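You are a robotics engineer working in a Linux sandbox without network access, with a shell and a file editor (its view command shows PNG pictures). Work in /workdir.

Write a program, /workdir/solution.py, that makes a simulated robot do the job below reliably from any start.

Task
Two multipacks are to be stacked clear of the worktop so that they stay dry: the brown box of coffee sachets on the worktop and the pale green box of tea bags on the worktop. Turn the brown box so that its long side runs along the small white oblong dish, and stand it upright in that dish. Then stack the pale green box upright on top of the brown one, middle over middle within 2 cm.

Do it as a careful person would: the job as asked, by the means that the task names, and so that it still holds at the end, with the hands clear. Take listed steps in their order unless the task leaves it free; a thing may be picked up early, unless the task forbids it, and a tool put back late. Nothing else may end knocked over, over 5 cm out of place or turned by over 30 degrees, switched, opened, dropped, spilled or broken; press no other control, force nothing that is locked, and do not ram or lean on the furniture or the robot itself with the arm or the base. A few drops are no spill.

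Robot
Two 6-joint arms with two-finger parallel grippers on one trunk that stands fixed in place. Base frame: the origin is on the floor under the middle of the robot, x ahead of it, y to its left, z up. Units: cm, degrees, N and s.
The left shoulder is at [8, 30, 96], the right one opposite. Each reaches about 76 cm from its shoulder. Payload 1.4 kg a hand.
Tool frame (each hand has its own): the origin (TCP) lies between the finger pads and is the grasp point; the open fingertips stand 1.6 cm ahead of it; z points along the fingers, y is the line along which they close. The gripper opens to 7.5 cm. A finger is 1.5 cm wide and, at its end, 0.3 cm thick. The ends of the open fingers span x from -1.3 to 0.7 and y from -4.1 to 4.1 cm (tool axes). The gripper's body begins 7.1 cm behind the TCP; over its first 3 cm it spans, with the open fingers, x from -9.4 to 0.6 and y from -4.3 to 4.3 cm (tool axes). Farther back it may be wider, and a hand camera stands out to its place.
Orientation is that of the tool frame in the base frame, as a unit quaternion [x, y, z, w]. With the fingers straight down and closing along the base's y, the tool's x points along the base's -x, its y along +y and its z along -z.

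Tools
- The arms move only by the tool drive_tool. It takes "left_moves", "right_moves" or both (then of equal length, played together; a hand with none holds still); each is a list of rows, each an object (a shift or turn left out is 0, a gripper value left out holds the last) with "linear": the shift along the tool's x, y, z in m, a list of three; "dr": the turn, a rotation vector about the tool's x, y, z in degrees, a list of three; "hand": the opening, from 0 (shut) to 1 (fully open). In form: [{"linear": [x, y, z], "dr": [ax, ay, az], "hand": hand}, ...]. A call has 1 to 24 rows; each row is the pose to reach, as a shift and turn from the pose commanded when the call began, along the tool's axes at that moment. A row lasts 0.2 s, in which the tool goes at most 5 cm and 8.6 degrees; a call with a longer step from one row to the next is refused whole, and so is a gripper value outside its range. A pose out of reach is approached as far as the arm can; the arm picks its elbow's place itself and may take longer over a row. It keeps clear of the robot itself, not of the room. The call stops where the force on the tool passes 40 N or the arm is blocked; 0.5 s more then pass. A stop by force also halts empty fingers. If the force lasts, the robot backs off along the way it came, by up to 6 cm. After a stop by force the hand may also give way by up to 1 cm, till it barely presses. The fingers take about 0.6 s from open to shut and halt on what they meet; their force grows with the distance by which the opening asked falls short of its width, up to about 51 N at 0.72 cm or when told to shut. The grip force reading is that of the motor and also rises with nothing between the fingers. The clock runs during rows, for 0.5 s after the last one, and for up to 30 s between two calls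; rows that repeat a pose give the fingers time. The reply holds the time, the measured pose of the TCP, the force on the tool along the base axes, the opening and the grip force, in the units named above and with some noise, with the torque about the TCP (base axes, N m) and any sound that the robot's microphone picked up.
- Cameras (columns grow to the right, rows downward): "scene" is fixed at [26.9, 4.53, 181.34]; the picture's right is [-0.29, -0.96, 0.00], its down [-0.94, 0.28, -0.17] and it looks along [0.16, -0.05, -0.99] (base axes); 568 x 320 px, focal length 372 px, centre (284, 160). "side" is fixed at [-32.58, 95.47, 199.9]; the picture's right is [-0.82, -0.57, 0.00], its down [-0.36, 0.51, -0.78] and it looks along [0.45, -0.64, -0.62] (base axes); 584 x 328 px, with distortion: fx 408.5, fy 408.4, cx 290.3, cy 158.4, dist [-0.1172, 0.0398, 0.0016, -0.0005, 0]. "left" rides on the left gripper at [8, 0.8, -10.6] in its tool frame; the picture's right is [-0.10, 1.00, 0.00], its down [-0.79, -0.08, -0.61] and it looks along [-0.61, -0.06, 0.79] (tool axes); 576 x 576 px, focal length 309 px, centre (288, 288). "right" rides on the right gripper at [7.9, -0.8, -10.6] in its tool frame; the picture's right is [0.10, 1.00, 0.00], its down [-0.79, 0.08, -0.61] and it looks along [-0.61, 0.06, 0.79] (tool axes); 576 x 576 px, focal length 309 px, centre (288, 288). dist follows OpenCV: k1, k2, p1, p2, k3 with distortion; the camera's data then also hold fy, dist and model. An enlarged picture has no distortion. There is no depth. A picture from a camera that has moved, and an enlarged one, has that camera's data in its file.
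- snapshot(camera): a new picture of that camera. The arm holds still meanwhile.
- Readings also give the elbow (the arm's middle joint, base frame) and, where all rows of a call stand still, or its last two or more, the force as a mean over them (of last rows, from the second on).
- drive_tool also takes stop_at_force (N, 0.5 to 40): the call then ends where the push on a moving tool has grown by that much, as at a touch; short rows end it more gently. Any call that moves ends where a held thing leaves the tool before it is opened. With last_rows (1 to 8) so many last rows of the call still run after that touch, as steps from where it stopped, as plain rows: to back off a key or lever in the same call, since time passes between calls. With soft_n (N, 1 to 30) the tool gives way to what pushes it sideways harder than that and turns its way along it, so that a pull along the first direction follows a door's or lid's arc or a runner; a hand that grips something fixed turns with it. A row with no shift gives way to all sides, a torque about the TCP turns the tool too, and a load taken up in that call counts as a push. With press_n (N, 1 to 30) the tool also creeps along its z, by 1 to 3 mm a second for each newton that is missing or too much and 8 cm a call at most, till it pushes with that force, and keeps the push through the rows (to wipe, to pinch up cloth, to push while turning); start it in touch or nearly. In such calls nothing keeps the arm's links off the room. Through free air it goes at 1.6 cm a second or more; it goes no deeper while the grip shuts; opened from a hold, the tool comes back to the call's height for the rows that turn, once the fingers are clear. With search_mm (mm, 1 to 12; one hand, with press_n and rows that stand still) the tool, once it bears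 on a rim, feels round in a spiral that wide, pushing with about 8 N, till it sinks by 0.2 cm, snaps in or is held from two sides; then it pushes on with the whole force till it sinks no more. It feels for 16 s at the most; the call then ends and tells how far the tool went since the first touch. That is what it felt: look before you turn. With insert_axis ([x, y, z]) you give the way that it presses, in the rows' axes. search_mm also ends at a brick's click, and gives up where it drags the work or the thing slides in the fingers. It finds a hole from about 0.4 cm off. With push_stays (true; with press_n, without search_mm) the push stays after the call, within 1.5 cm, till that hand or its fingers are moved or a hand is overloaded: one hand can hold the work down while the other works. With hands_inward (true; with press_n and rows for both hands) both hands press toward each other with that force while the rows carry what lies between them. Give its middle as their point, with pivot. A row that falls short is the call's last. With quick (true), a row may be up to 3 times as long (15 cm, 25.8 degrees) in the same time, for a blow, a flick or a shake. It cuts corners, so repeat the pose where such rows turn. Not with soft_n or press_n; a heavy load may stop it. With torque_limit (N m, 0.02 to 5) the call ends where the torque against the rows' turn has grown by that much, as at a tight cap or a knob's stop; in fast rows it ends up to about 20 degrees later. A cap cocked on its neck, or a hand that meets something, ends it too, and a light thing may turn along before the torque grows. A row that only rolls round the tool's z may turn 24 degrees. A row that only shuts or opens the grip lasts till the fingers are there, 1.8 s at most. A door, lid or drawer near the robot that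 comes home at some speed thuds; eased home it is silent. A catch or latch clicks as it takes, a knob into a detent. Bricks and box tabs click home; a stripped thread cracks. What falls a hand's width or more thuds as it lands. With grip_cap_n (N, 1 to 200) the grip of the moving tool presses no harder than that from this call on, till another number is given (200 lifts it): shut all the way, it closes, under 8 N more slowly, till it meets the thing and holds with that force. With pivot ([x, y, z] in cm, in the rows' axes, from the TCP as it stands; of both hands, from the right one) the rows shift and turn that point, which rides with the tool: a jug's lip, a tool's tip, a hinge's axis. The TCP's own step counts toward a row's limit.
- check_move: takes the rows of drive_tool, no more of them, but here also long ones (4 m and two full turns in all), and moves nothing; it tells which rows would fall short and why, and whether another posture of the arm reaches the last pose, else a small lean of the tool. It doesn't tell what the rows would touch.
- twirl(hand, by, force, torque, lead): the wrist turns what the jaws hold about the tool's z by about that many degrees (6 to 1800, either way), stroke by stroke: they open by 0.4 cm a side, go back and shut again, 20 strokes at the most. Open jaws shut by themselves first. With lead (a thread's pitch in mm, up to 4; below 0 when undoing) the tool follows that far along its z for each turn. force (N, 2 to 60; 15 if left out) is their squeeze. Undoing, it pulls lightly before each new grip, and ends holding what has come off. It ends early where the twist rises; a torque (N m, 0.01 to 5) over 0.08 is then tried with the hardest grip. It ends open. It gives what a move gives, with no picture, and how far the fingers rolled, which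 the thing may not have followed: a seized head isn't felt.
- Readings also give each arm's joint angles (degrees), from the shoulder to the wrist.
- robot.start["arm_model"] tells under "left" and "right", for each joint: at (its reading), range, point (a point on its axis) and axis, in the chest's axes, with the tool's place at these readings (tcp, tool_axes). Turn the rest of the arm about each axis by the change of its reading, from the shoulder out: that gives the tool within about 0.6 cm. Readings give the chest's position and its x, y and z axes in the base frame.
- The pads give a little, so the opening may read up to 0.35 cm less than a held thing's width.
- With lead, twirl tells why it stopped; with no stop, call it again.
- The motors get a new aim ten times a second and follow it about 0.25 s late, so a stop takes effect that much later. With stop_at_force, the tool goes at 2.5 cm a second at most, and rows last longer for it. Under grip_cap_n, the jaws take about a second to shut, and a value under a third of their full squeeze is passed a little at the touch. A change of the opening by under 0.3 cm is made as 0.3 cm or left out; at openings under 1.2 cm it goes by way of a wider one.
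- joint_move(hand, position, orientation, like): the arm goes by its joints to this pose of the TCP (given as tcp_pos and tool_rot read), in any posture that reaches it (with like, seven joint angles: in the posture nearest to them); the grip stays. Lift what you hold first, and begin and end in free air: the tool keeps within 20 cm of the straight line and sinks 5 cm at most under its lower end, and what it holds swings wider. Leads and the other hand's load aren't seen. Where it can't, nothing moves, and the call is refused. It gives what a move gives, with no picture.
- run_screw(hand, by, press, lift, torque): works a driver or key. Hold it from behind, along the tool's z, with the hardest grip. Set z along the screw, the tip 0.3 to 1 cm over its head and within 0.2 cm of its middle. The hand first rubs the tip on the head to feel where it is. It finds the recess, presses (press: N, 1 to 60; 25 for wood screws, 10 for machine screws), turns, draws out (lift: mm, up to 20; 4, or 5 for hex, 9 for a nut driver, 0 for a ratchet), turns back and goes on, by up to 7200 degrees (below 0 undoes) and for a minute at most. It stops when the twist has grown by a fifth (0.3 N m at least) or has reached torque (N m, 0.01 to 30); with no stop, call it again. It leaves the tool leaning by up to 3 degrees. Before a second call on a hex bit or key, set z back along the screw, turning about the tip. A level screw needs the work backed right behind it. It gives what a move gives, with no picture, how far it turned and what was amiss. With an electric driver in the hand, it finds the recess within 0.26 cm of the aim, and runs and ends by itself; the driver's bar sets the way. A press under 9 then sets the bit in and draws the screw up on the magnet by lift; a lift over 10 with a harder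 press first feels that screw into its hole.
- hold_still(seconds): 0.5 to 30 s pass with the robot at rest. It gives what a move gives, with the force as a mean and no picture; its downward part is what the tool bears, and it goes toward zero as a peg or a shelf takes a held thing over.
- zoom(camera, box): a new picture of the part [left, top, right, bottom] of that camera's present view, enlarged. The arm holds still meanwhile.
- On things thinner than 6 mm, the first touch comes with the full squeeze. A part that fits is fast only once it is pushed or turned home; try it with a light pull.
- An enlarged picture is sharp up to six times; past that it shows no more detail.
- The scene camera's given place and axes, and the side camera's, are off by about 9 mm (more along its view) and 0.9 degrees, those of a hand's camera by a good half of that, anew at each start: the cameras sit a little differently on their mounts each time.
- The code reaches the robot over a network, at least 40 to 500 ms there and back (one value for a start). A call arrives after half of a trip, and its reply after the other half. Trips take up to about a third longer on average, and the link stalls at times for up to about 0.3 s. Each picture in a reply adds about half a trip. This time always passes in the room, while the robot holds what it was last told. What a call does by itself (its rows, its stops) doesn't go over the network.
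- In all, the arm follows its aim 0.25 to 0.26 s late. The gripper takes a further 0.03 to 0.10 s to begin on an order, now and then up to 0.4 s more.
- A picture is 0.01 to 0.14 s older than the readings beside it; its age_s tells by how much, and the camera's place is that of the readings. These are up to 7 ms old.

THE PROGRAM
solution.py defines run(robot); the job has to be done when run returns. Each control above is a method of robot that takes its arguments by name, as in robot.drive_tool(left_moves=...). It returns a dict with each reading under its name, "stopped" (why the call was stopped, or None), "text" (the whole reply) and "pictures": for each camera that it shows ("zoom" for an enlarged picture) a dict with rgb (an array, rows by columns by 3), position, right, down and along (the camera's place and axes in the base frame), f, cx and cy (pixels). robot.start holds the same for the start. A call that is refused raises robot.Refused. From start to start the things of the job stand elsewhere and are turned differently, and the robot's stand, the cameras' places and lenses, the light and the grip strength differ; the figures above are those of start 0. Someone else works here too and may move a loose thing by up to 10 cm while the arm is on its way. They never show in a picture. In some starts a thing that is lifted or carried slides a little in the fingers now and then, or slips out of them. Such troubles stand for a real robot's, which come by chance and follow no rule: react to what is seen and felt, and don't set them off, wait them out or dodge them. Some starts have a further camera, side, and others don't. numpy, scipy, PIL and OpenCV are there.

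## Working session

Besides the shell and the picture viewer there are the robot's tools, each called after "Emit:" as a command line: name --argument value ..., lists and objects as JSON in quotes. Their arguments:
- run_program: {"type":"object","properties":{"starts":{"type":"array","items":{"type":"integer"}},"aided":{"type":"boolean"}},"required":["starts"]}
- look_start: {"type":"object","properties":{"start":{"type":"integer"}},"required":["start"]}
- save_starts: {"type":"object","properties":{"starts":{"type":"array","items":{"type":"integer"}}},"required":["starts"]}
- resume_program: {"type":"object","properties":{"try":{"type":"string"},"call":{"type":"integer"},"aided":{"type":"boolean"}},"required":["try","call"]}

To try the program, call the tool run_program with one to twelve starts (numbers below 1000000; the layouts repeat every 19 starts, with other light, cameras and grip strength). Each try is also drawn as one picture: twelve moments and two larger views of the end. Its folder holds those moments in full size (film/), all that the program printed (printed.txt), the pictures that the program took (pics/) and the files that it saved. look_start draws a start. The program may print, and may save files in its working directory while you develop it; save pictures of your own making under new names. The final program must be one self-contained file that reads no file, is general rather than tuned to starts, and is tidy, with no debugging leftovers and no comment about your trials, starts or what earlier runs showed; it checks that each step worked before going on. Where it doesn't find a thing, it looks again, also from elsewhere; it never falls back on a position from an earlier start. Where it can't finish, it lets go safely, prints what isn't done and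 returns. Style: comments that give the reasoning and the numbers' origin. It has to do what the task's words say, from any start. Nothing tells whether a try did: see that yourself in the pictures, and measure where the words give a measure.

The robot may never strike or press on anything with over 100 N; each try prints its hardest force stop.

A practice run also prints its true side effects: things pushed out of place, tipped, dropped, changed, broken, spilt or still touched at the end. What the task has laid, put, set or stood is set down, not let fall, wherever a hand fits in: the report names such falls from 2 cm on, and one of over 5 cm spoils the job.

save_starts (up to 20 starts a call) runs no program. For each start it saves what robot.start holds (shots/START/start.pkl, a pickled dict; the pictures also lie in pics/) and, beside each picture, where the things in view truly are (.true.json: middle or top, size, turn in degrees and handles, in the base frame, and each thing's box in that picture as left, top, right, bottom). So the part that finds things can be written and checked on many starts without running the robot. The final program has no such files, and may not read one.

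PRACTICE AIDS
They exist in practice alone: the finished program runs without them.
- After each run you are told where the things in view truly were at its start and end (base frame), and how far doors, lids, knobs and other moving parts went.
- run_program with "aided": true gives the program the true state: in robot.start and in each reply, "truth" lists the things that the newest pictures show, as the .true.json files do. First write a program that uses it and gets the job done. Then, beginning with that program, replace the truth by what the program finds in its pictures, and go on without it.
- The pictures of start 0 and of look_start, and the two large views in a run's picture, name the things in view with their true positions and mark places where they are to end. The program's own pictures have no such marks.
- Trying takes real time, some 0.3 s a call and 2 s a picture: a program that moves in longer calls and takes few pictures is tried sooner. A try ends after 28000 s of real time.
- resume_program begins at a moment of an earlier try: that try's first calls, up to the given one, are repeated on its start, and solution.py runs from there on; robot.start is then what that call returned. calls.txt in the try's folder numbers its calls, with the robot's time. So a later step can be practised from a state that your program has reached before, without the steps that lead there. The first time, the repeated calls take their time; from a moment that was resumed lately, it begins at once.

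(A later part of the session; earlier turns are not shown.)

```bash
cd /workdir/dev; cat p1_geom.py p2_plan.py
```

```text
import itertools

import cv2
import numpy as np
from scipy.spatial import ConvexHull
from scipy.spatial.transform import Rotation

# Lengths are in cm and angles in degrees. A pose is a 4 x 4 matrix in the base frame.
# A thing's pose has its origin in the middle of its foot, x along its long side, z up.
SIZE = {"brown": np.array([7.5, 4.5, 13.0]),
        "green": np.array([7.5, 4.5, 13.0]),
        "dish": np.array([11.0, 8.0, 1.6])}
SUPPORT = {"brown": "dish", "green": "brown"}
BOX_HEIGHT = 13.0
DISH_FLOOR = 0.4        # the dish's floor over the worktop
WORKTOP = 80.0          # nominal height; each thing's own foot is measured
CEILING = 137.0         # 7 cm under the wall cupboards
OPEN = 7.5              # the jaws' full opening
UP = np.array([0.0, 0.0, 1.0])


class Trouble(Exception):
    """A step cannot be done as planned."""


# ---------------------------------------------------------------- poses

def pose(position=(0, 0, 0), rotation=np.eye(3)):
    T = np.eye(4)
    T[:3, :3], T[:3, 3] = rotation, position
    return T


def turn(vector):
    return Rotation.from_rotvec(vector, degrees=True).as_matrix()


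def turn_vector(rotation):
    return Rotation.from_matrix(rotation).as_rotvec(degrees=True)


def upright(position, yaw):
    return pose(position, turn(UP * yaw))


def yaw_of(T):
    return np.degrees(np.arctan2(T[1, 0], T[0, 0]))


def lean_of(T):
    return np.degrees(np.arccos(np.clip(T[2, 2], -1, 1)))


def skew(a, b):
    """Angle between two long sides, which have no front or back."""
    return (a - b + 90) % 180 - 90


def raised(T, height):
    return pose(UP * height) @ T


def backed(T, distance):
    return T @ pose((0, 0, -distance))


def apply(T, points):
    return points @ np.swapaxes(T[..., :3, :3], -1, -2) + T[..., None, :3, 3]


def inverse(T):
    return np.linalg.inv(T)


def gap(A, B):
    """Distance and angle between two poses."""
    return (np.linalg.norm(A[:3, 3] - B[:3, 3]),
            np.linalg.norm(turn_vector(A[:3, :3].T @ B[:3, :3])))


def hand_axes(heading, tilt):
    """Jaws closing level, fingers swung from straight down toward `heading` by `tilt`."""
    return turn(UP * heading) @ turn([0, 180 - tilt, 0])


def between(A, B, shares):
    """Poses on the straight way from A to B."""
    shares = np.asarray(shares, float)[:, None]
    way = np.tile(np.eye(4), (len(shares), 1, 1))
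    way[:, :3, :3] = A[:3, :3] @ turn(shares * turn_vector(A[:3, :3].T @ B[:3, :3]))
    way[:, :3, 3] = A[:3, 3] + shares * (B[:3, 3] - A[:3, 3])
    return way


def sampled(waypoints):
    """Poses at most 2 cm and 8 degrees apart along a chain of waypoints."""
    parts = [waypoints[0][None]]
    for A, B in zip(waypoints, waypoints[1:]):
        distance, angle = gap(A, B)
        count = int(max(distance / 2, angle / 8)) + 1
        parts.append(between(A, B, np.arange(1, count + 1) / count))
    return np.concatenate(parts)


def box_distance(points, T, size):
    """Signed distance of points from a box that stands at pose T."""
    local = (points - T[:3, 3]) @ T[:3, :3] - UP * size[2] / 2
    excess = np.abs(local) - size / 2
    return np.linalg.norm(np.maximum(excess, 0), axis=-1) + np.minimum(excess.max(axis=-1), 0)


# ---------------------------------------------------------------- the arms

def hand_balls(width):
    """The hand as balls (x, y, z, radius) in the tool frame.

    Fingers, body and camera follow the robot's data; the finger slides stand out
    to about 7.5 cm a side.
    """
    balls = [(8, 0, -10.6, 2.2), (5, 0, -11.3, 1.2), (2, 0, -12, 1.2),
             (-4.4, 0, -12, 3.4), (-4.4, 0, -16.6, 3.6)]
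    balls += [(x, y, -8.7, 1.6) for x in (-8, -4.4, -0.9) for y in (-6, -3, 0, 3, 6)]
    for side in (-1, 1):
        balls += [(x, side * (width / 2 + y), z, radius) for x, y, z, radius in (
            (-0.3, 0.5, 1.0, 0.7), (-0.7, 0.8, -1.0, 1.0), (-0.8, 1.2, -3.2, 1.4),
            (-3.0, 1.1, -3.4, 1.3), (-1.0, 1.6, -5.8, 1.7), (-4.4, 1.6, -5.8, 1.7))]
    return np.array(balls, float)


class Arm:
    """Kinematics and outline of one arm, with its latest readings."""

    HAND = hand_balls(OPEN)

    def __init__(self, name, start):
        self.name = name
        model = start["arm_model"][name]
        points = np.array(model["point"]) + start["chest position"]
        tcp = np.array(model["tcp"]) + start["chest position"]
        axes = np.array(model["tool_axes"])
        self.base = np.array([*points[0, :2], points[1, 2]])
        self.shoulder_out = np.linalg.norm(points[1] - self.base)
        self.upper = np.linalg.norm(points[3] - points[1])
        self.fore = np.linalg.norm(points[4] - points[3])
        # The last two axes meet in the wrist point, which is fixed in the tool frame.
        on_roll, on_swing = axes @ (points[6] - tcp), axes @ (points[5] - tcp)
        self.wrist = np.array([on_roll[0], 0.0, on_swing[2]])
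        self.link = np.linalg.norm(tcp + self.wrist @ axes - points[4])
        cosine = (points[3] - points[1]) @ (points[4] - points[3]) / (self.upper * self.fore)
        self.straight = model["at"][3] - np.degrees(np.arccos(cosine))
        self.ranges = np.array(model["range"])[[0, 1, 3, 4, 5, 6]]
        self.error = np.eye(4)      # true tool pose in the read one, as the cameras find it
        self.read(start)
        self.home = self.reading

    @property
    def tool(self):
        return self.reading @ self.error

    def read(self, reply):
        self.reading = pose(reply[f"{self.name}_tcp_pos"],
                            Rotation.from_quat(reply[f"{self.name}_tool_rot"]).as_matrix())
        self.width = reply[f"{self.name}_width"]

    def solve(self, poses):
        """Closed-form posture for tool poses: joint angles, joint places and the margin.

        The margin is the least angle left to any joint's stop; 1 cm of unused reach
        counts as 5 degrees.
        """
        poses = np.reshape(poses, (-1, 4, 4))
        x, z = poses[:, :3, 0], poses[:, :3, 2]
        wrist = apply(poses, self.wrist[None])[:, 0]
        yaw = np.arctan2(*(wrist - self.base)[:, 1::-1].T)
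        out = np.stack([np.cos(yaw), np.sin(yaw), 0 * yaw], 1)
        across = np.cross(UP, out)
        swing = np.clip((z * across).sum(1), -0.9999, 0.9999)
        link = (z - swing[:, None] * across) / np.sqrt(1 - swing ** 2)[:, None]
        motor = np.cross(across, link)
        roll = np.arctan2((np.cross(motor, x) * z).sum(1), (motor * x).sum(1))
        shoulder = self.base + self.shoulder_out * out
        pitch_joint = wrist - self.link * link
        ahead, above = ((pitch_joint - shoulder) * out).sum(1), (pitch_joint - shoulder)[:, 2]
        span = np.hypot(ahead, above)
        bend = np.arccos(np.clip((span ** 2 - self.upper ** 2 - self.fore ** 2)
                                 / (2 * self.upper * self.fore), -1, 1))
        lift = np.arctan2(ahead, above) - np.arctan2(self.fore * np.sin(bend),
                                                     self.upper + self.fore * np.cos(bend))
        elbow = shoulder + self.upper * (np.sin(lift)[:, None] * out + np.cos(lift)[:, None] * UP)
        pitch = np.arctan2((link * out).sum(1), link[:, 2]) % (2 * np.pi)
        angles = np.degrees([yaw, lift, bend, pitch - lift - bend, np.arcsin(swing), roll]).T
        angles += [0, 0, self.straight, -self.straight, 90, 0]
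        margin = np.minimum(angles - self.ranges[:, 0], self.ranges[:, 1] - angles).min(1)
        margin = np.minimum(margin, 5 * (self.upper + self.fore - span))
        return dict(angles=angles, margin=margin, shoulder=shoulder, elbow=elbow, across=across,
                    pitch_joint=pitch_joint, wrist=wrist, motor=motor)

    def margin(self, poses):
        return self.solve(poses)["margin"]

    def balls(self, poses, width=OPEN):
        """Centres (pose, ball, xyz) and radii of balls that cover the arm."""
        poses = np.reshape(poses, (-1, 4, 4))
        joints = self.solve(poses)
        links = [a + share * (b - a) for share in (0.2, 0.4, 0.6, 0.8, 1.0) for a, b in
                 ((joints["shoulder"], joints["elbow"]), (joints["elbow"], joints["pitch_joint"]))]
        links.append(joints["wrist"] - 6 * joints["motor"])
        centres = np.concatenate([apply(poses, hand_balls(width)[:, :3]), np.stack(links, 1)], 1)
        return centres, np.concatenate([self.HAND[:, 3], np.full(len(links), 4.3)])


# ---------------------------------------------------------------- planning

STAND_OFF = 10.0        # fingertips 3 cm short of a box that they are about to grip
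HOVER = 3.5             # a carried box's foot over its goal: clears the 1.2 cm rim after a slide
MIN_MARGIN = 5.0        # joint room kept for the corrections that the cameras ask for
REGRIP_COST = 4.0       # an extra move weighs as much as a tight one
OUTLINE = np.array([(x, y, z) for x in (-0.5, 0, 0.5) for y in (-0.5, 0.5)
                    for z in (0, 0.5, 1)])


class Planner:
    """Chooses grips, paths and viewpoints among the things as they were last seen."""

    def __init__(self, arms, things, spots):
        self.arms, self.things, self.spots = arms, things, spots
        # Only the floor plan round the robot and the spots where things have stood is known
        # to be free; walls and the kettle lie outside it.
        corners = list(spots)
        for arm in arms:
            corners += [*arm.balls(arm.home)[0][0, :, :2], arm.base[:2] * [-2, 1.4]]
        self.hull = ConvexHull(corners).equations

    def other(self, arm):
        return next(a for a in self.arms if a is not arm)

    def room(self, arm, poses, skip=(), load=None, rival=None):
        """The least free distance along `poses`, for the arm and a load (name, pose in the tool)."""
        centres, radii = arm.balls(poses)
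        outside = (centres[..., :2] @ self.hull[:, :2].T + self.hull[:, 2]).max(-1)
        # 12 cm round the things is free of anything tall; the trunk reaches to x = 12.
        rooms = [12 - outside - radii, centres[..., 2] - radii - WORKTOP + 1,
                 CEILING + 4 - centres[..., 2] - radii, centres[:, :len(arm.HAND), 0] - 14]
        if load:
            outline = apply(poses @ load[1], OUTLINE * SIZE[load[0]])
            centres = np.concatenate([centres, outline], 1)
            radii = np.concatenate([radii, np.full(len(OUTLINE), -1.0)])
            skip = (*skip, load[0])
        rooms += [box_distance(centres, T, SIZE[name]) - radii
                  for name, T in self.things.items() if name not in skip]
        if rival is not None:
            theirs, their_radii = self.other(arm).balls(rival)
            theirs, their_radii = theirs.reshape(-1, 3), np.tile(their_radii, len(theirs))
            mine = centres.reshape(-1, 3)
            squares = (mine ** 2).sum(1)[:, None] + (theirs ** 2).sum(1) - 2 * mine @ theirs.T
            rooms.append((np.sqrt(np.maximum(squares, 0)) - their_radii).min(1)
                         - np.tile(radii, len(centres)))
        return min(r.min() for r in rooms)

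    def best_way(self, arm, ways, enough=3.5, **obstacles):
        """The first way with room and reach to spare, or else the roomiest: (room, way)."""
        best = (-np.inf, None)
        for way in ways:
            poses = sampled(way)
            margins = arm.margin(poses)
            if margins.min() < min(2.0, margins[0] - 0.5):
                continue
            room = self.room(arm, poses, **obstacles)
            if room >= min(enough, self.room(arm, poses[[0, -1]], **obstacles) - 0.3):
                return room, way
            best = max(best, (room, way), key=lambda option: option[0])
        return best

    def free_way(self, arm, start, end):
        """A way for the empty hand: straight, or by way of higher and nearer poses."""
        rest = lookouts(arm)[0]
        escapes = [[[], [raised(backed(T, 3), 4)], [raised(backed(T, 3), 10)], [raised(T, 16)],
                    [backed(T, 8)]] for T in (start, end)]
        options = [[start, *a, *via, *b, end] for via in ([], [rest], [raised(rest, 6)])
                   for a in escapes[0] for b in escapes[1]]
        options.sort(key=lambda way: sum(gap(A, B)[0] + 3 for A, B in zip(way, way[1:])))
        room, way = self.best_way(arm, options, rival=self.other(arm).reading)
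        if room < 0.5:
            raise Trouble(f"no free way for the {arm.name} hand")
        return way

    def carry_way(self, arm, name, grip, start, end, rival=None):
        """Poses that take the gripped box from `start` to `end`, as low as is safe: (room, way)."""
        over_all = WORKTOP + 1 + BOX_HEIGHT + HOVER
        ways = []
        for height in (max(start[2, 3], end[2, 3]), max(over_all, end[2, 3])):
            for leave, arrive in ((0.6, 1), (0.4, 1), (0.2, 1), (0, 1), (0.3, 0.7)):
                middle = between(start, end, (leave, arrive))
                middle[:, 2, 3] = height
                ways.append([T @ grip for T in (start, *middle, end)])
        room, way = self.best_way(arm, ways, load=(name, inverse(grip)), rival=rival)
        return room, [T @ inverse(grip) for T in way or ()]

    def grips(self):
        """Tool poses in a box's frame, each with a cost.

        Only the 4.5 cm side fits the jaws. A grip over the middle takes no twist from the
        weight, and 3.5 cm under the top leaves some hold after a slide. A flat hand has to
        grip higher, as its camera hangs under it.
        """
        for heading, tilt, short in itertools.product((0, 180), range(-20, 90, 5), (0, 1.5)):
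            height = np.interp(tilt, (65, 80), (9.5, 11.0))
            grip = upright((0, 0, 0), heading) @ pose((-short, 0, height), hand_axes(0, tilt))
            yield grip, abs(tilt - 50) / 30 + short / 2

    def reach_cost(self, arm, name, tool, clear):
        """What it costs to hold the box at `tool` and to be `clear` of it; infinite if impossible."""
        poses = np.array([tool, *between(tool, clear, (0.5, 1)), raised(tool, HOVER)])
        margin = arm.margin(poses).min()
        if margin < MIN_MARGIN:
            return np.inf
        room = self.room(arm, poses, skip=(name,))
        return np.inf if room < 1.5 else max(0, 18 - margin) / 8 + max(0, 4.5 - room)

    def leaving_cost(self, arm, name, tool):
        return min(self.reach_cost(arm, name, tool, end) + rank / 5
                   for rank, end in enumerate(exits(tool)))

    def way_out(self, arm, skip):
        """The pose to which an open hand best withdraws from where it is."""
        def merit(end):
            poses = between(arm.tool, end, (0.4, 0.7, 1))
            return min(self.room(arm, poses, skip), 3) + min(arm.margin(poses).min(), 10) / 4
        return max(exits(arm.tool), key=merit)

    def rest(self, arm, swing=0, tilt=38):
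        """The nearest lookout that leaves a hand's width round the arm, or else the roomiest."""
        poses = [T for T in lookouts(arm, swing, tilt) if arm.margin(T)[0] > 2] or lookouts(arm)
        return max(poses, key=lambda T: min(self.room(arm, T[None]), 8))

    def transfers(self, name, source, goals, most=6):
        """The cheapest few ways to move a box to one of `goals` (pose, cost) in one grip."""
        options = []
        for arm, (grip, cost) in itertools.product(self.arms, self.grips()):
            cost += self.reach_cost(arm, name, source @ grip, backed(source @ grip, STAND_OFF))
            if cost == np.inf:
                continue
            margins = arm.margin(np.array([raised(goal @ grip, HOVER) for goal, _ in goals]))
            options += [(cost + extra, margin, arm, grip, goal)
                        for (goal, extra), margin in zip(goals, margins) if margin > MIN_MARGIN]
        options.sort(key=lambda option: option[0] + max(0, 18 - option[1]) / 8)
        found = []
        for cost, _, arm, grip, goal in options:
            cost += self.leaving_cost(arm, name, goal @ grip)
            if cost == np.inf:
                continue
            room, way = self.carry_way(arm, name, grip, raised(source, HOVER), raised(goal, HOVER))
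            if room > 1.5:
                found.append(dict(cost=cost + max(0, 3 - room), name=name, arm=arm, grip=grip,
                                  source=source, goal=goal, way=way))
                if len(found) == most:
                    break
        return sorted(found, key=lambda plan: plan["cost"])

    def goals(self, name):
        """Poses in which the box counts as placed, each with a cost."""
        if name == "brown":
            dish = self.things["dish"]
            return [(dish @ upright(UP * DISH_FLOOR, yaw), 0.0) for yaw in (0, 180)]
        # The task leaves the upper box's turn free; in line with the lower one it stands best.
        brown = self.things["brown"]
        return [(brown @ upright(UP * BOX_HEIGHT, yaw), abs(skew(yaw, 0)) / 12)
                for yaw in range(0, 360, 15)]

    def route(self, name, later):
        """The move to the goal, or the first of two where a new grip on the way is safer.

        The move to the goal is made among the things as the planner `later` has them.
        """
        source, goals = self.things[name], later.goals(name)
        options = [(plan["cost"], dict(plan, final=True))
                   for plan in later.transfers(name, source, goals)[:1]]
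        # Where the box stands, the worktop is known to be flat and free, so it is turned there;
        # only if nothing else works is it also brought part of the way.
        for share in (0, 0.25, 0.5):
            if options and (share or options[0][0] < REGRIP_COST):
                break
            place = source[:3, 3] + share * (goals[0][0][:3, 3] - source[:3, 3]) * [1, 1, 0]
            for yaw in range(-90, 91, 15):
                stop = upright(place, yaw_of(source) + yaw)
                first = self.transfers(name, source, [(stop, abs(yaw) / 200)], most=2)
                second = later.transfers(name, stop, goals, most=2) if first else []
                if second:
                    cost = REGRIP_COST + first[0]["cost"] / 2 + second[0]["cost"]
                    options.append((cost, dict(first[0], final=False)))
        return min(options, key=lambda option: option[0])[1] if options else None

    def next_move(self, brown_is_placed):
        if brown_is_placed:
            plan = self.route("green", self)
        else:
            # In the dish, the brown box may stand just where the hand has to be for the
            # green one. The green one is then turned first, while it can still be reached.
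            later = Planner(self.arms, dict(self.things, brown=self.goals("brown")[0][0]),
                            self.spots)
            plan = self.route("green", later)
            if plan is None or plan["final"]:
                plan = self.route("brown", self)
        if plan is None:
            raise Trouble("no grip reaches both a box and its place")
        return plan

    def delivery(self, name, arm, goals):
        """A plan for the box that the arm holds already, to the best of `goals` within reach."""
        source = self.things[name]
        grip = inverse(source) @ arm.tool
        start = upright(source[:3, 3], yaw_of(source))
        options = [(extra + self.leaving_cost(arm, name, goal @ grip), goal) for goal, extra in goals]
        for cost, goal in sorted(options, key=lambda option: option[0]):
            room, way = self.carry_way(arm, name, grip, start, raised(goal, HOVER))
            if cost < np.inf and room > 1:
                return dict(name=name, arm=arm, grip=grip, source=source, goal=goal, way=way)
        return None

    def viewpoint(self, plan, avoid=()):
        """A pose from which the idle hand's camera watches the box being set down."""
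        worker, watcher = plan["arm"], self.other(plan["arm"])
        goal, grip = plan["goal"], plan["grip"]
        ends = [plan["source"] @ grip, goal @ grip]
        swept = np.concatenate([sampled(plan["way"])[::2] @ grip, ends,
                                [backed(T, STAND_OFF) for T in ends], [worker.reading]])
        # The view should take in the carried box and the whole of what it is set on.
        low = WORKTOP - goal[2, 3]
        marks = apply(goal, np.array([(x, y, z) for x in (-4.5, 4.5) for y in (-3, 3)
                                      for z in (low, 0, HOVER + 6)]))
        aim = marks.mean(0)
        blockers, radii = worker.balls(raised(goal @ grip, HOVER))
        bystanders = [name for name, T in self.things.items()
                      if name != plan["name"] and gap(T, goal)[0] > 5 - low]
        options = []
        for bearing, distance, slope, glance in itertools.product(
                range(-150, 151, 10), (30, 35, 40, 46), (22, 30, 38, 46, 54), (-15, 0, 15)):
            sight = hand_axes(bearing, 90 - slope)[:, 2]
            eye = aim - distance * sight
            # The picture is free of the fingers from 5 degrees under the tool's z to 29 over it.
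            axes = hand_axes(bearing + glance, 90 - slope - 12)
            tool = pose(eye - axes @ Arm.HAND[0, :3], axes)
            corner_on = abs(abs(skew(bearing, yaw_of(goal))) - 60)
            span = 5 + 1.6 * np.ptp(marks[:, 2]) * np.cos(np.radians(slope))
            cost = (abs(distance - max(33, span)) / 10 + abs(slope - 42) / 20 + abs(glance) / 30
                    + corner_on / 60)
            options.append((cost, tool, eye))
        margins = watcher.margin(np.array([tool for _, tool, _ in options]))
        best = (np.inf, None)
        for (cost, tool, eye), margin in sorted(zip(options, margins), key=lambda o: o[0][0]):
            if cost >= best[0]:
                break
            if margin < 8 or any(gap(tool, T)[0] < 8 for T in avoid):
                continue
            hidden = behind_balls(eye, marks, blockers[0], radii)
            for name in bystanders:
                hidden |= behind_box(eye, marks, self.things[name], SIZE[name] + 2)
            cost += 8 * hidden.mean()
            if cost < best[0]:
                room = self.room(watcher, tool[None], rival=swept)
                if room > 4:
                    best = min(best, (cost + max(0, 8 - room) / 2, tool), key=lambda o: o[0])
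        return self.rest(watcher) if best[1] is None else best[1]


def exits(tool):
    """Ways off a box that keep the fingers in their plane: straight back, or more steeply."""
    return backed(tool, STAND_OFF), raised(backed(tool, 4), 6), raised(tool, 8)


def lookouts(arm, swing=0, tilt=38):
    """Poses above and beside the things, with the camera facing the room between the arms."""
    side = np.sign(arm.base[1])
    return [pose((x, side * y, z), hand_axes(-side * (48 + swing), tilt))
            for x, y, z in ((36, 25, 107), (35, 30, 110), (34, 35, 114), (34, 40, 117))]


def behind_balls(eye, points, centres, radii):
    """Which points are hidden from the eye by one of the balls."""
    rays = points - eye
    share = np.clip(rays @ (centres - eye).T / (rays ** 2).sum(1)[:, None], 0, 1)
    nearest = eye + share[..., None] * rays[:, None]
    return (np.linalg.norm(nearest - centres, axis=-1) < radii).any(1)


def behind_box(eye, points, T, size):
    """Which points are hidden from the eye by a box that stands at pose T."""
    origin = (eye - T[:3, 3]) @ T[:3, :3] - UP * size[2] / 2
    rays = (points - eye) @ T[:3, :3] + 1e-9
    near, far = np.sort([(-size / 2 - origin) / rays, (size / 2 - origin) / rays], axis=0)
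    enter, leave = near.max(1), far.min(1)
    return (enter < leave) & (enter < 1) & (leave > 0)
```

```bash
cd /workdir/dev; cat p3_vision.py
```

```text
# ---------------------------------------------------------------- vision
#
# The cameras are read up to 6 degrees off, which is 3 cm at the things. So the things'
# outlines and print are fitted to the pictures together with the cameras' own poses: known
# sizes and upright walls pin the cameras down, and what is used afterwards are relative places.

# The print, measured on the boxes' faces: left, right, bottom, top, and how much lighter
# than the card that block is on the brown and on the green box (grey levels).
WIDE_PRINT = [(-4.0, 4.0, -1.0, 1.3, 75, -160),     # foot band
              (1.0, 3.4, 0.3, 1.0, 45, -95),        # weight
              (-2.0, 2.0, 1.6, 2.6, 135, -10),      # saucer
              (-1.3, 1.3, 2.1, 5.0, 175, 20),       # cup
              (1.3, 2.3, 3.2, 4.7, 120, 15),        # handle
              (-1.3, 1.3, 5.0, 5.8, 50, -50),       # drink
              (-2.8, 2.8, 7.2, 7.9, 65, -55),       # subtitle
              (-3.0, 2.9, 8.4, 10.3, 110, -90),     # title
              (-0.8, -0.3, 8.4, 10.3, 0, -90),      # the gap between its words, on the brown box
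              (-0.3, 0.2, 8.4, 10.3, 110, 0),       # and on the green one
              (-3.1, 0.3, 11.5, 12.1, 80, -60)]     # brand
NARROW_PRINT = [(-1.8, 1.8, 1.0, 3.6, 175, 5),      # label
                (-1.5, 1.5, 1.5, 3.4, 115, -60),    # bar code
                (-1.8, 1.5, 5.2, 12.0, 35, -15)]    # small print
PRINT_BLUR = 0.3        # letters merge into blocks


def print_faces(name):
    """Points 0.4 cm apart on a box's four sides, with the print's shade and its slope."""
    faces = []
    for k, blocks in enumerate((NARROW_PRINT, WIDE_PRINT) * 2):
        normal, across, _ = turn(UP * 90 * k).T
        depth, width = SIZE[name][[k % 2, 1 - k % 2]]
        u, z = np.meshgrid((np.arange(width * 10) + 0.5) / 10 - width / 2,
                           (np.arange(BOX_HEIGHT * 10) + 0.5) / 10)
        sketch = np.zeros(u.shape)
        for left, right, bottom, top, *shades in blocks:
            sketch[(left < u) & (u < right) & (bottom < z) & (z < top)] = shades[name == "green"]
        sketch = cv2.GaussianBlur(sketch, (0, 0), 10 * PRINT_BLUR)
        # The hand's shadow falls on a narrow face's upper half and drowns its small print.
        last_row = -3 if blocks is WIDE_PRINT else 70
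        u, z, shades, up, right = (values[4:last_row:4, 4:-3:4].reshape(-1, 1)
                                   for values in (u, z, sketch, *np.gradient(sketch, 0.1)))
        faces.append(dict(normal=normal, points=normal * depth / 2 + u * across + z * UP,
                          shades=shades[:, 0], slopes=right * across + up * UP, worth=width / 7.5))
    return faces


def prism_edges(foot, top, height, spacing=0.6):
    """Points on a convex prism's edges: place, direction and both faces' normals."""
    foot = np.column_stack([foot, np.zeros(len(foot))])
    top = np.column_stack([top, np.full(len(top), height)])
    ahead = np.roll(np.arange(len(foot)), -1)
    walls = np.cross(foot[ahead] - foot, top - foot)
    edges = []
    for i, j in enumerate(ahead):
        edges += [(foot[i], foot[j], walls[i], -UP), (top[i], top[j], walls[i], UP),
                  (foot[j], top[j], walls[i], walls[j])]
    rows = []
    for a, b, one, other in edges:
        length = np.linalg.norm(b - a)
        count = max(1, round(length / spacing))
        rows += [(a + (k + 0.5) / count * (b - a), (b - a) / length, one, other)
                 for k in range(count)]
    return np.swapaxes(rows, 0, 1)


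def oblong(size, radius=0.0, inset=0.0):
    """Corners of an oblong, anticlockwise; rounded ones are cut into three chords."""
    steps = (0, 30, 60, 90) if radius else (0,)
    return np.array([(size[:2] / 2 - radius) * signs + (radius - inset) * turn(UP * angle)[:2, 0]
                     for k, signs in enumerate(((1, 1), (-1, 1), (-1, -1), (1, -1)))
                     for angle in 90 * k + np.array(steps)])


FACES = {"brown": print_faces("brown"), "green": print_faces("green"), "dish": []}
EDGES = {name: prism_edges(oblong(SIZE[name]), oblong(SIZE[name]), BOX_HEIGHT)
         for name in ("brown", "green")}
EDGES["dish"] = prism_edges(oblong(SIZE["dish"], 1.3, 0.15), oblong(SIZE["dish"], 1.3),
                            SIZE["dish"][2])


def ramp(values, zero, one):
    return np.clip((values - zero) / (one - zero), 0, 1)


def colour_maps(rgb):
    """For each thing, how much each pixel looks like it (0 to 1).

    Colours are log ratios to green, which shade leaves alone, taken against the tiles' white.
    The limits enclose the things' colours from deep shade to full light.
    """
    smooth = cv2.GaussianBlur(rgb.astype(np.float32), (0, 0), 0.8) + 4
    light = smooth.mean(-1)
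    red, blue = np.moveaxis(np.log(smooth[..., ::2] / smooth[..., 1:2]), -1, 0)
    tiles = ((light > 110) & (smooth.max(-1) < 252) & (np.abs(red - blue) < 0.25)
             & (np.abs(red + blue) < 0.14))
    if tiles.sum() > 500:
        red, blue = red - np.median(red[tiles]), blue - np.median(blue[tiles])
    warmth, greenness = red - blue, -(red + blue) / 2
    redness = red / np.maximum(warmth, 0.01)      # 0 is yellow, 1 is red
    brown = (ramp(warmth, 0.15, 0.27) * ramp(warmth * light, 7, 14)
             * ramp(redness, 0.13, 0.23) * ramp(redness, 0.82, 0.7))
    # The card is pale and its print deep green; their mirror image in the worktop is neither.
    green = (ramp(greenness, 0.035, 0.07) * ramp(abs(warmth + greenness / 2 - 0.1), 0.22, 0.13)
             * np.maximum(ramp(light, 32, 55), ramp(greenness * light, 9, 14)))
    white = (ramp(light, 50, 85) * ramp(warmth * light, 45, 32) * ramp(warmth, -0.08, -0.02)
             * ramp(abs(greenness - warmth / 5), 0.075, 0.05))
    # Full light bleaches the pale green to white; the dish is a warmer white than the tiles.
    return dict(brown=brown, green=np.maximum(green, 0.5 * ramp(light, 238, 250)),
                dish=white * (0.5 + 0.5 * ramp(warmth, 0.0, 0.04)))


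class Link:
    """A frame to be fitted, which carries a camera or a thing at `mount`.

    It is expected at a pose on its parent; `spread` tells how far off that may be, along and
    about its own axes.
    """

    def __init__(self, expected, spread, mount=np.eye(4), parent=None):
        self.expected, self.spread = expected, np.array(spread, float)
        self.mount, self.parent = mount, parent
        self.set(np.zeros(6))

    def set(self, change):
        self.change = change
        self.local = self.expected @ pose(change[:3], turn(change[3:]))

    @property
    def frame(self):
        return self.parent.frame @ self.local if self.parent else self.local

    @property
    def pose(self):
        return self.frame @ self.mount

    def chain(self):
        return [self, *self.parent.chain()] if self.parent else [self]


class View:
    """One picture, its camera's link, and balls on the arms that block its sight."""

    def __init__(self, name, picture, link, blockers, fingers=()):
        self.name, self.link, self.blockers = name, link, blockers
        self.focal = picture["f"]
        self.centre = np.array([picture["cx"], picture["cy"]]) - 0.5
        rgb = picture["rgb"].astype(np.float32)
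        # The root evens out the contrast between light and dark parts.
        self.rgb = np.sqrt(cv2.GaussianBlur(rgb, (0, 0), 0.6) + 8)
        self.grey, self.blurs = rgb.mean(-1), {}
        self.maps = {name: cv2.GaussianBlur(colour, (0, 0), 0.5)
                     for name, colour in colour_maps(rgb).items()}
        self.whole = np.zeros_like(self.grey)
        self.whole[3:-3, 3:-3] = 1
        self.unfingered = self.whole.copy()
        for corners in fingers:
            pixels = self.project(apply(inverse(link.mount), corners))
            cv2.fillConvexPoly(self.unfingered, cv2.convexHull(pixels.astype(np.int32)), 0)

    def project(self, local):
        return self.focal * local[..., :2] / np.maximum(local[..., 2:], 0.5) + self.centre

    def blurred(self, sigma):
        level = round(2 * np.log2(np.clip(sigma, 0.7, 12)))
        if level not in self.blurs:
            self.blurs[level] = cv2.GaussianBlur(self.grey, (0, 0), 2 ** (level / 2))
        return self.blurs[level]

    def between_fingers(self, T):
        return np.linalg.norm(T[:3, 3] + 10 * T[:3, 2] - self.link.frame[:3, 3]) < 5

    def clear(self, T):
        """Where in the picture a thing could show: the fingers hide all but a box between them."""
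        return self.whole if self.between_fingers(T) else self.unfingered

    def sight(self, T, points, directions, others):
        """For points on lines of a thing: pixels, the lines' normals there, depths, and if seen."""
        camera = self.link.pose
        local = apply(inverse(camera) @ T, points)
        pixels = self.project(local)
        along = self.project(apply(inverse(camera) @ T, points + 0.05 * directions)) - pixels
        normals = along[:, ::-1] * [1, -1] / (np.linalg.norm(along, axis=1)[:, None] + 1e-9)
        world, eye = apply(T, points), camera[:3, 3]
        seen = (local[:, 2] > 3) & ~behind_balls(eye, world, *self.blockers)
        for name, other in others:
            seen &= ~behind_box(eye, world, other, SIZE[name] + [0.2, 0.2, -0.1])
        return pixels, normals, local[:, 2], seen

    def outline(self, name, T, others):
        """The points on a thing's silhouette that nothing hides, with outward normals."""
        points, directions, one, other = EDGES[name]
        rays = apply(inverse(T), self.link.pose[None, :3, 3]) - points
        rim = ((one * rays).sum(1) > 0) != ((other * rays).sum(1) > 0)
        if not rim.any():
            return points[rim], None, None, None, 1
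        pixels, normals, depths, seen = self.sight(T, points[rim], directions[rim], others)
        normals *= np.sign(((pixels - pixels.mean(0)) * normals).sum(1))[:, None]
        if self.between_fingers(T):
            seen &= points[rim, 2] < BOX_HEIGHT - 1.5       # the top is lost in the hand's shadow
        return points[rim][seen], pixels[seen], normals[seen], depths[seen], rim.sum()

    def faces(self, name, T):
        """The printed faces that are turned to the camera, each with a suitably blurred picture."""
        eye = apply(inverse(T), self.link.pose[None, :3, 3])[0]
        for face in FACES[name]:
            ray = eye - face["points"].mean(0)
            distance = np.linalg.norm(ray)
            squareness = ray @ face["normal"] / distance
            if squareness > 0.3:
                yield face, self.blurred(PRINT_BLUR * self.focal / distance * squareness ** 0.7)


def lookup(image, pixels):
    """The image's values at (..., 2) pixel places, zero outside it."""
    flat = pixels.reshape(len(pixels), -1, 2).astype(np.float32)
    values = cv2.remap(image, flat, None, cv2.INTER_LINEAR)
    return values.reshape(pixels.shape[:-1] + image.shape[2:])


def levelled(values, heights):
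    """Shades less their mean and their trend up the face, which are the light's doing."""
    heights = (heights - heights.mean()) / (np.std(heights) * np.sqrt(len(heights)) + 1e-9)
    return values - values.mean(0) - np.multiply.outer(heights, heights @ values)


def compare_print(face, chosen, greys):
    """How much of a face's pattern the chosen points hold; the pattern; and the greys like it."""
    heights = face["points"][:, 2]
    pattern, greys = levelled(face["shades"][chosen], heights[chosen]), levelled(greys, heights[chosen])
    part = np.sum(pattern ** 2) / np.sum(levelled(face["shades"], heights) ** 2)
    return face["worth"] * part, pattern, greys * np.std(pattern) / (np.std(greys, axis=0) + 1)


def best_shift(view, name, T, others, reach):
    """Slide the thing over the picture by up to `reach` cm; returns (score, pose).

    The score is how much more its colour shows just inside the outline than outside,
    averaged with how well its print correlates.
    """
    points, pixels, normals, depths, total = view.outline(name, T, others)
    if len(points) < 12:
        return 0.0, T
    scale, clear = view.focal / depths.mean(), view.clear(T)
    steps = np.arange(-reach, reach + 0.01, 0.4)
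    shifts = np.stack(np.meshgrid(steps, steps), -1).reshape(-1, 2)
    inside, outside = ((pixels + side * scale * normals)[::2, None] + shifts * scale
                       for side in (-0.4, 0.4))
    shown = lookup(clear, inside) * lookup(clear, outside) * 2 / total
    contrast = lookup(view.maps[name], inside) - 0.8 * lookup(view.maps[name], outside)
    borne, shown = (contrast * shown).sum(0), shown.sum(0)
    for face, grey in view.faces(name, T):
        pixels, _, _, seen = view.sight(T, face["points"][::2], UP, others)
        seen &= lookup(clear, pixels) > 0.99
        if seen.sum() > 12:
            greys = lookup(grey, pixels[seen, None] + shifts * scale)
            part, pattern, greys = compare_print(face, 2 * np.flatnonzero(seen), greys)
            borne += 2 * part * (pattern @ greys) / (pattern @ pattern + 1)
            shown += 2 * part
    scores = borne / np.maximum(shown, 0.3) * (1 - 0.1 * (shifts ** 2).sum(1) / reach ** 2)
    best = scores.argmax()
    return scores[best], pose(view.link.pose[:3, :2] @ shifts[best]) @ T


def match_outline(view, name, T, others, reach):
    """Match outline points with edges up to `reach` cm along their normals."""
    points, pixels, normals, depths, total = view.outline(name, T, others)
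    shown = lookup(view.clear(T), pixels) > 0.99 if len(points) else []
    if np.sum(shown) < 12:
        return
    points, pixels, normals, depths = points[shown], pixels[shown], normals[shown], depths[shown]
    scale = view.focal / depths.mean()
    half, band = int(max(2.5, reach * scale)) + 1, int(np.clip(0.25 * scale, 2, 5))
    offsets = np.arange(-half - band, half + band + 1)
    sideways = np.linspace(-0.24, 0.24, 5)[:, None] * scale * normals[:, None, ::-1] * [1, -1]
    strips = (pixels[:, None] + offsets[:, None] * normals[:, None])[:, :, None] + sideways[:, None]
    rgb, colour = lookup(view.rgb, strips).mean(2), lookup(view.maps[name], strips).mean(2)
    middle = np.arange(band, len(offsets) - band)
    step = np.linalg.norm(rgb[:, middle + 1] - rgb[:, middle - 1], axis=-1)
    inside, outside = (np.mean([colour[:, middle + side * k] for k in range(1, band + 1)], 0)
                       for side in (-1, 1))
    peaks = (step >= np.roll(step, 1, 1)) & (step > np.roll(step, -1, 1))
    peaks[:, [0, -1]] = False
    peaks &= lookup(view.clear(T), strips[:, middle, 2]) > 0.99
    scores = (peaks * (0.35 * inside + 0.65 * np.maximum(inside - outside, 0))
              * step / (step + 0.8) * (1 - 0.4 * (offsets[middle] / half) ** 2))
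    best, rows = np.clip(scores.argmax(1), 1, len(middle) - 2), np.arange(len(points))
    before, peak, after = (step[rows, best + k] for k in (-1, 0, 1))
    fraction = np.clip((after - before) / (2 * (2 * peak - before - after) + 1e-6), -0.5, 0.5)
    found, strength = offsets[middle][best] + fraction, scores[rows, best]
    # An edge is good to about a pixel, and to no better than a millimetre on the thing.
    noise = np.hypot(1.0, 0.1 * view.focal / depths)
    agrees = (strength > 0.1) & (np.abs(found) < 1.5 * noise)
    yield (len(points) / total, agrees.sum() / total, points, normals,
           (pixels * normals).sum(1) + found, noise, ramp(strength, 0.05, 0.4))


def match_print(view, name, T, others):
    """Match the print's edges: a shade that is off tells how far, by the print's slope there."""
    for face, grey in view.faces(name, T):
        points, slopes = face["points"], face["slopes"]
        steepness = np.linalg.norm(slopes, axis=1) + 1e-6
        uphill = slopes / steepness[:, None]
        pixels, normals, depths, seen = view.sight(T, points, np.cross(uphill, face["normal"]), others)
        seen &= lookup(view.clear(T), pixels) > 0.99
        if seen.sum() < 25:
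            continue
        part, pattern, greys = compare_print(face, seen, lookup(grey, pixels[seen]))
        likeness = ramp(pattern @ greys / (pattern @ pattern + 1), 0.35, 0.75)
        slips = np.clip((pattern - greys) / steepness[seen], -0.6, 0.6)
        ends = view.project(apply(inverse(view.link.pose) @ T,
                                  points[seen] + slips[:, None] * uphill[seen]))
        weights = likeness * ramp(part, 0.05, 0.25) * ramp(steepness[seen] / steepness.max(), 0.1, 0.8)
        used = np.flatnonzero(seen)[weights > 0]
        yield (part, part * likeness, points[used], normals[used],
               (ends[weights > 0] * normals[used]).sum(1),
               np.hypot(1.0, 0.15 * view.focal / depths[used]), 0.7 * weights[weights > 0])


def find_match(view, name, T, others, reach):
    """A thing's lines as the picture has them, or None if it is out of sight.

    `shown` is how much of the thing should show and `borne` how much of that does; a whole
    outline and a whole wide face count 1 each.
    """
    parts = [*match_outline(view, name, T, others, reach), *match_print(view, name, T, others)]
    if not parts:
        return None
    shown, borne, *rows = zip(*parts)
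    match = dict(zip(("points", "normals", "targets", "noise", "weights"), map(np.concatenate, rows)))
    return dict(match, view=view, shown=sum(shown), borne=sum(borne),
                support=sum(borne) / (sum(shown) + 1e-6))


def adjust(links, matches, tolerance=1.0):
    """Robust least squares for `links`, given pairs of a thing's link and its match."""
    slot = {link: slice(6 * k, 6 * k + 6) for k, link in enumerate(links)}
    stiffness = np.concatenate([link.spread ** -2.0 for link in links])
    for _ in range(3):
        normal = np.diag(stiffness)
        pull = stiffness * np.concatenate([link.change for link in links])
        for thing, match in matches:
            view, normals = match["view"], match["normals"]
            camera = view.link.pose
            world = apply(thing.pose, match["points"])
            local = apply(inverse(camera), world)
            miss = ((view.project(local) * normals).sum(1) - match["targets"]) / match["noise"]
            slope = np.column_stack([normals, -(normals * local[:, :2]).sum(1) / local[:, 2]])
            slope = slope @ camera[:3, :3].T * (view.focal / local[:, 2] / match["noise"])[:, None]
            jacobian = np.zeros((len(miss), len(stiffness)))
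            for chain, sign in ((thing.chain(), 1), (view.link.chain(), -1)):
                for link in filter(slot.__contains__, chain):
                    origin, axes = link.frame[:3, 3], link.frame[:3, :3]
                    lever = np.radians(np.cross(world - origin, slope))
                    jacobian[:, slot[link]] += sign * np.hstack([slope @ axes, lever @ axes])
            weights = match["weights"] / (1 + (miss / tolerance) ** 2)
            normal += jacobian.T @ (jacobian * weights[:, None])
            pull += jacobian.T @ (miss * weights)
        step = np.linalg.solve(normal, pull)
        for link in links:
            link.set(link.change - step[slot[link]])


def refine(view, name, T, others):
    """Fit one thing to one picture from a rough pose; returns (pose, match)."""
    link = Link(T, (1, 1, 1, 3, 3, 5))
    for reach, tolerance in ((0.9, 4), (0.7, 2.5), (0.5, 1.5), (0.3, 1)):
        match = find_match(view, name, link.pose, others, reach)
        if match:
            adjust([link], [(link, match)], tolerance)
    return link.pose, find_match(view, name, link.pose, others, 0.3)


def spot(view, name, guesses, others, reach, tries=1):
    """Look for a thing near the poses `guesses`; returns the (pose, match) pairs that hold up."""
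    rough = sorted((best_shift(view, name, T, others, reach) for T in guesses),
                   key=lambda option: -option[0])
    fits = [refine(view, name, T, others) for score, T in rough[:tries] if score > 0.2]
    return [(T, match) for T, match in fits if trusted(match)]


def trusted(match, support=0.6):
    return match is not None and match["support"] >= support and match["borne"] >= 0.25


def camera_pose(picture):
    axes = np.array([picture["right"], picture["down"], picture["along"]]).T
    return pose(picture["position"], Rotation.from_matrix(axes).as_matrix())


def finger_corners(width):
    """The hand's own fingers and body as convex sets of points in the tool frame."""
    parts = [np.array([(x, y, z) for x in (-9.4, 1) for y in (-8, 8) for z in (-6.6, -9)])]
    for side in (-1, 1):
        parts.append(np.array([(x, side * (width / 2 + y), z) for x, y, z in (
            (1.0, -0.3, 1.9), (-1.4, -0.3, 1.9), (1.0, 0.7, 1.9), (-1.4, 0.7, 1.9),
            (1.0, -0.3, -7), (-7, -0.3, -7), (1.0, 4.2, -7), (-7, 4.2, -7))]))
    return parts
```

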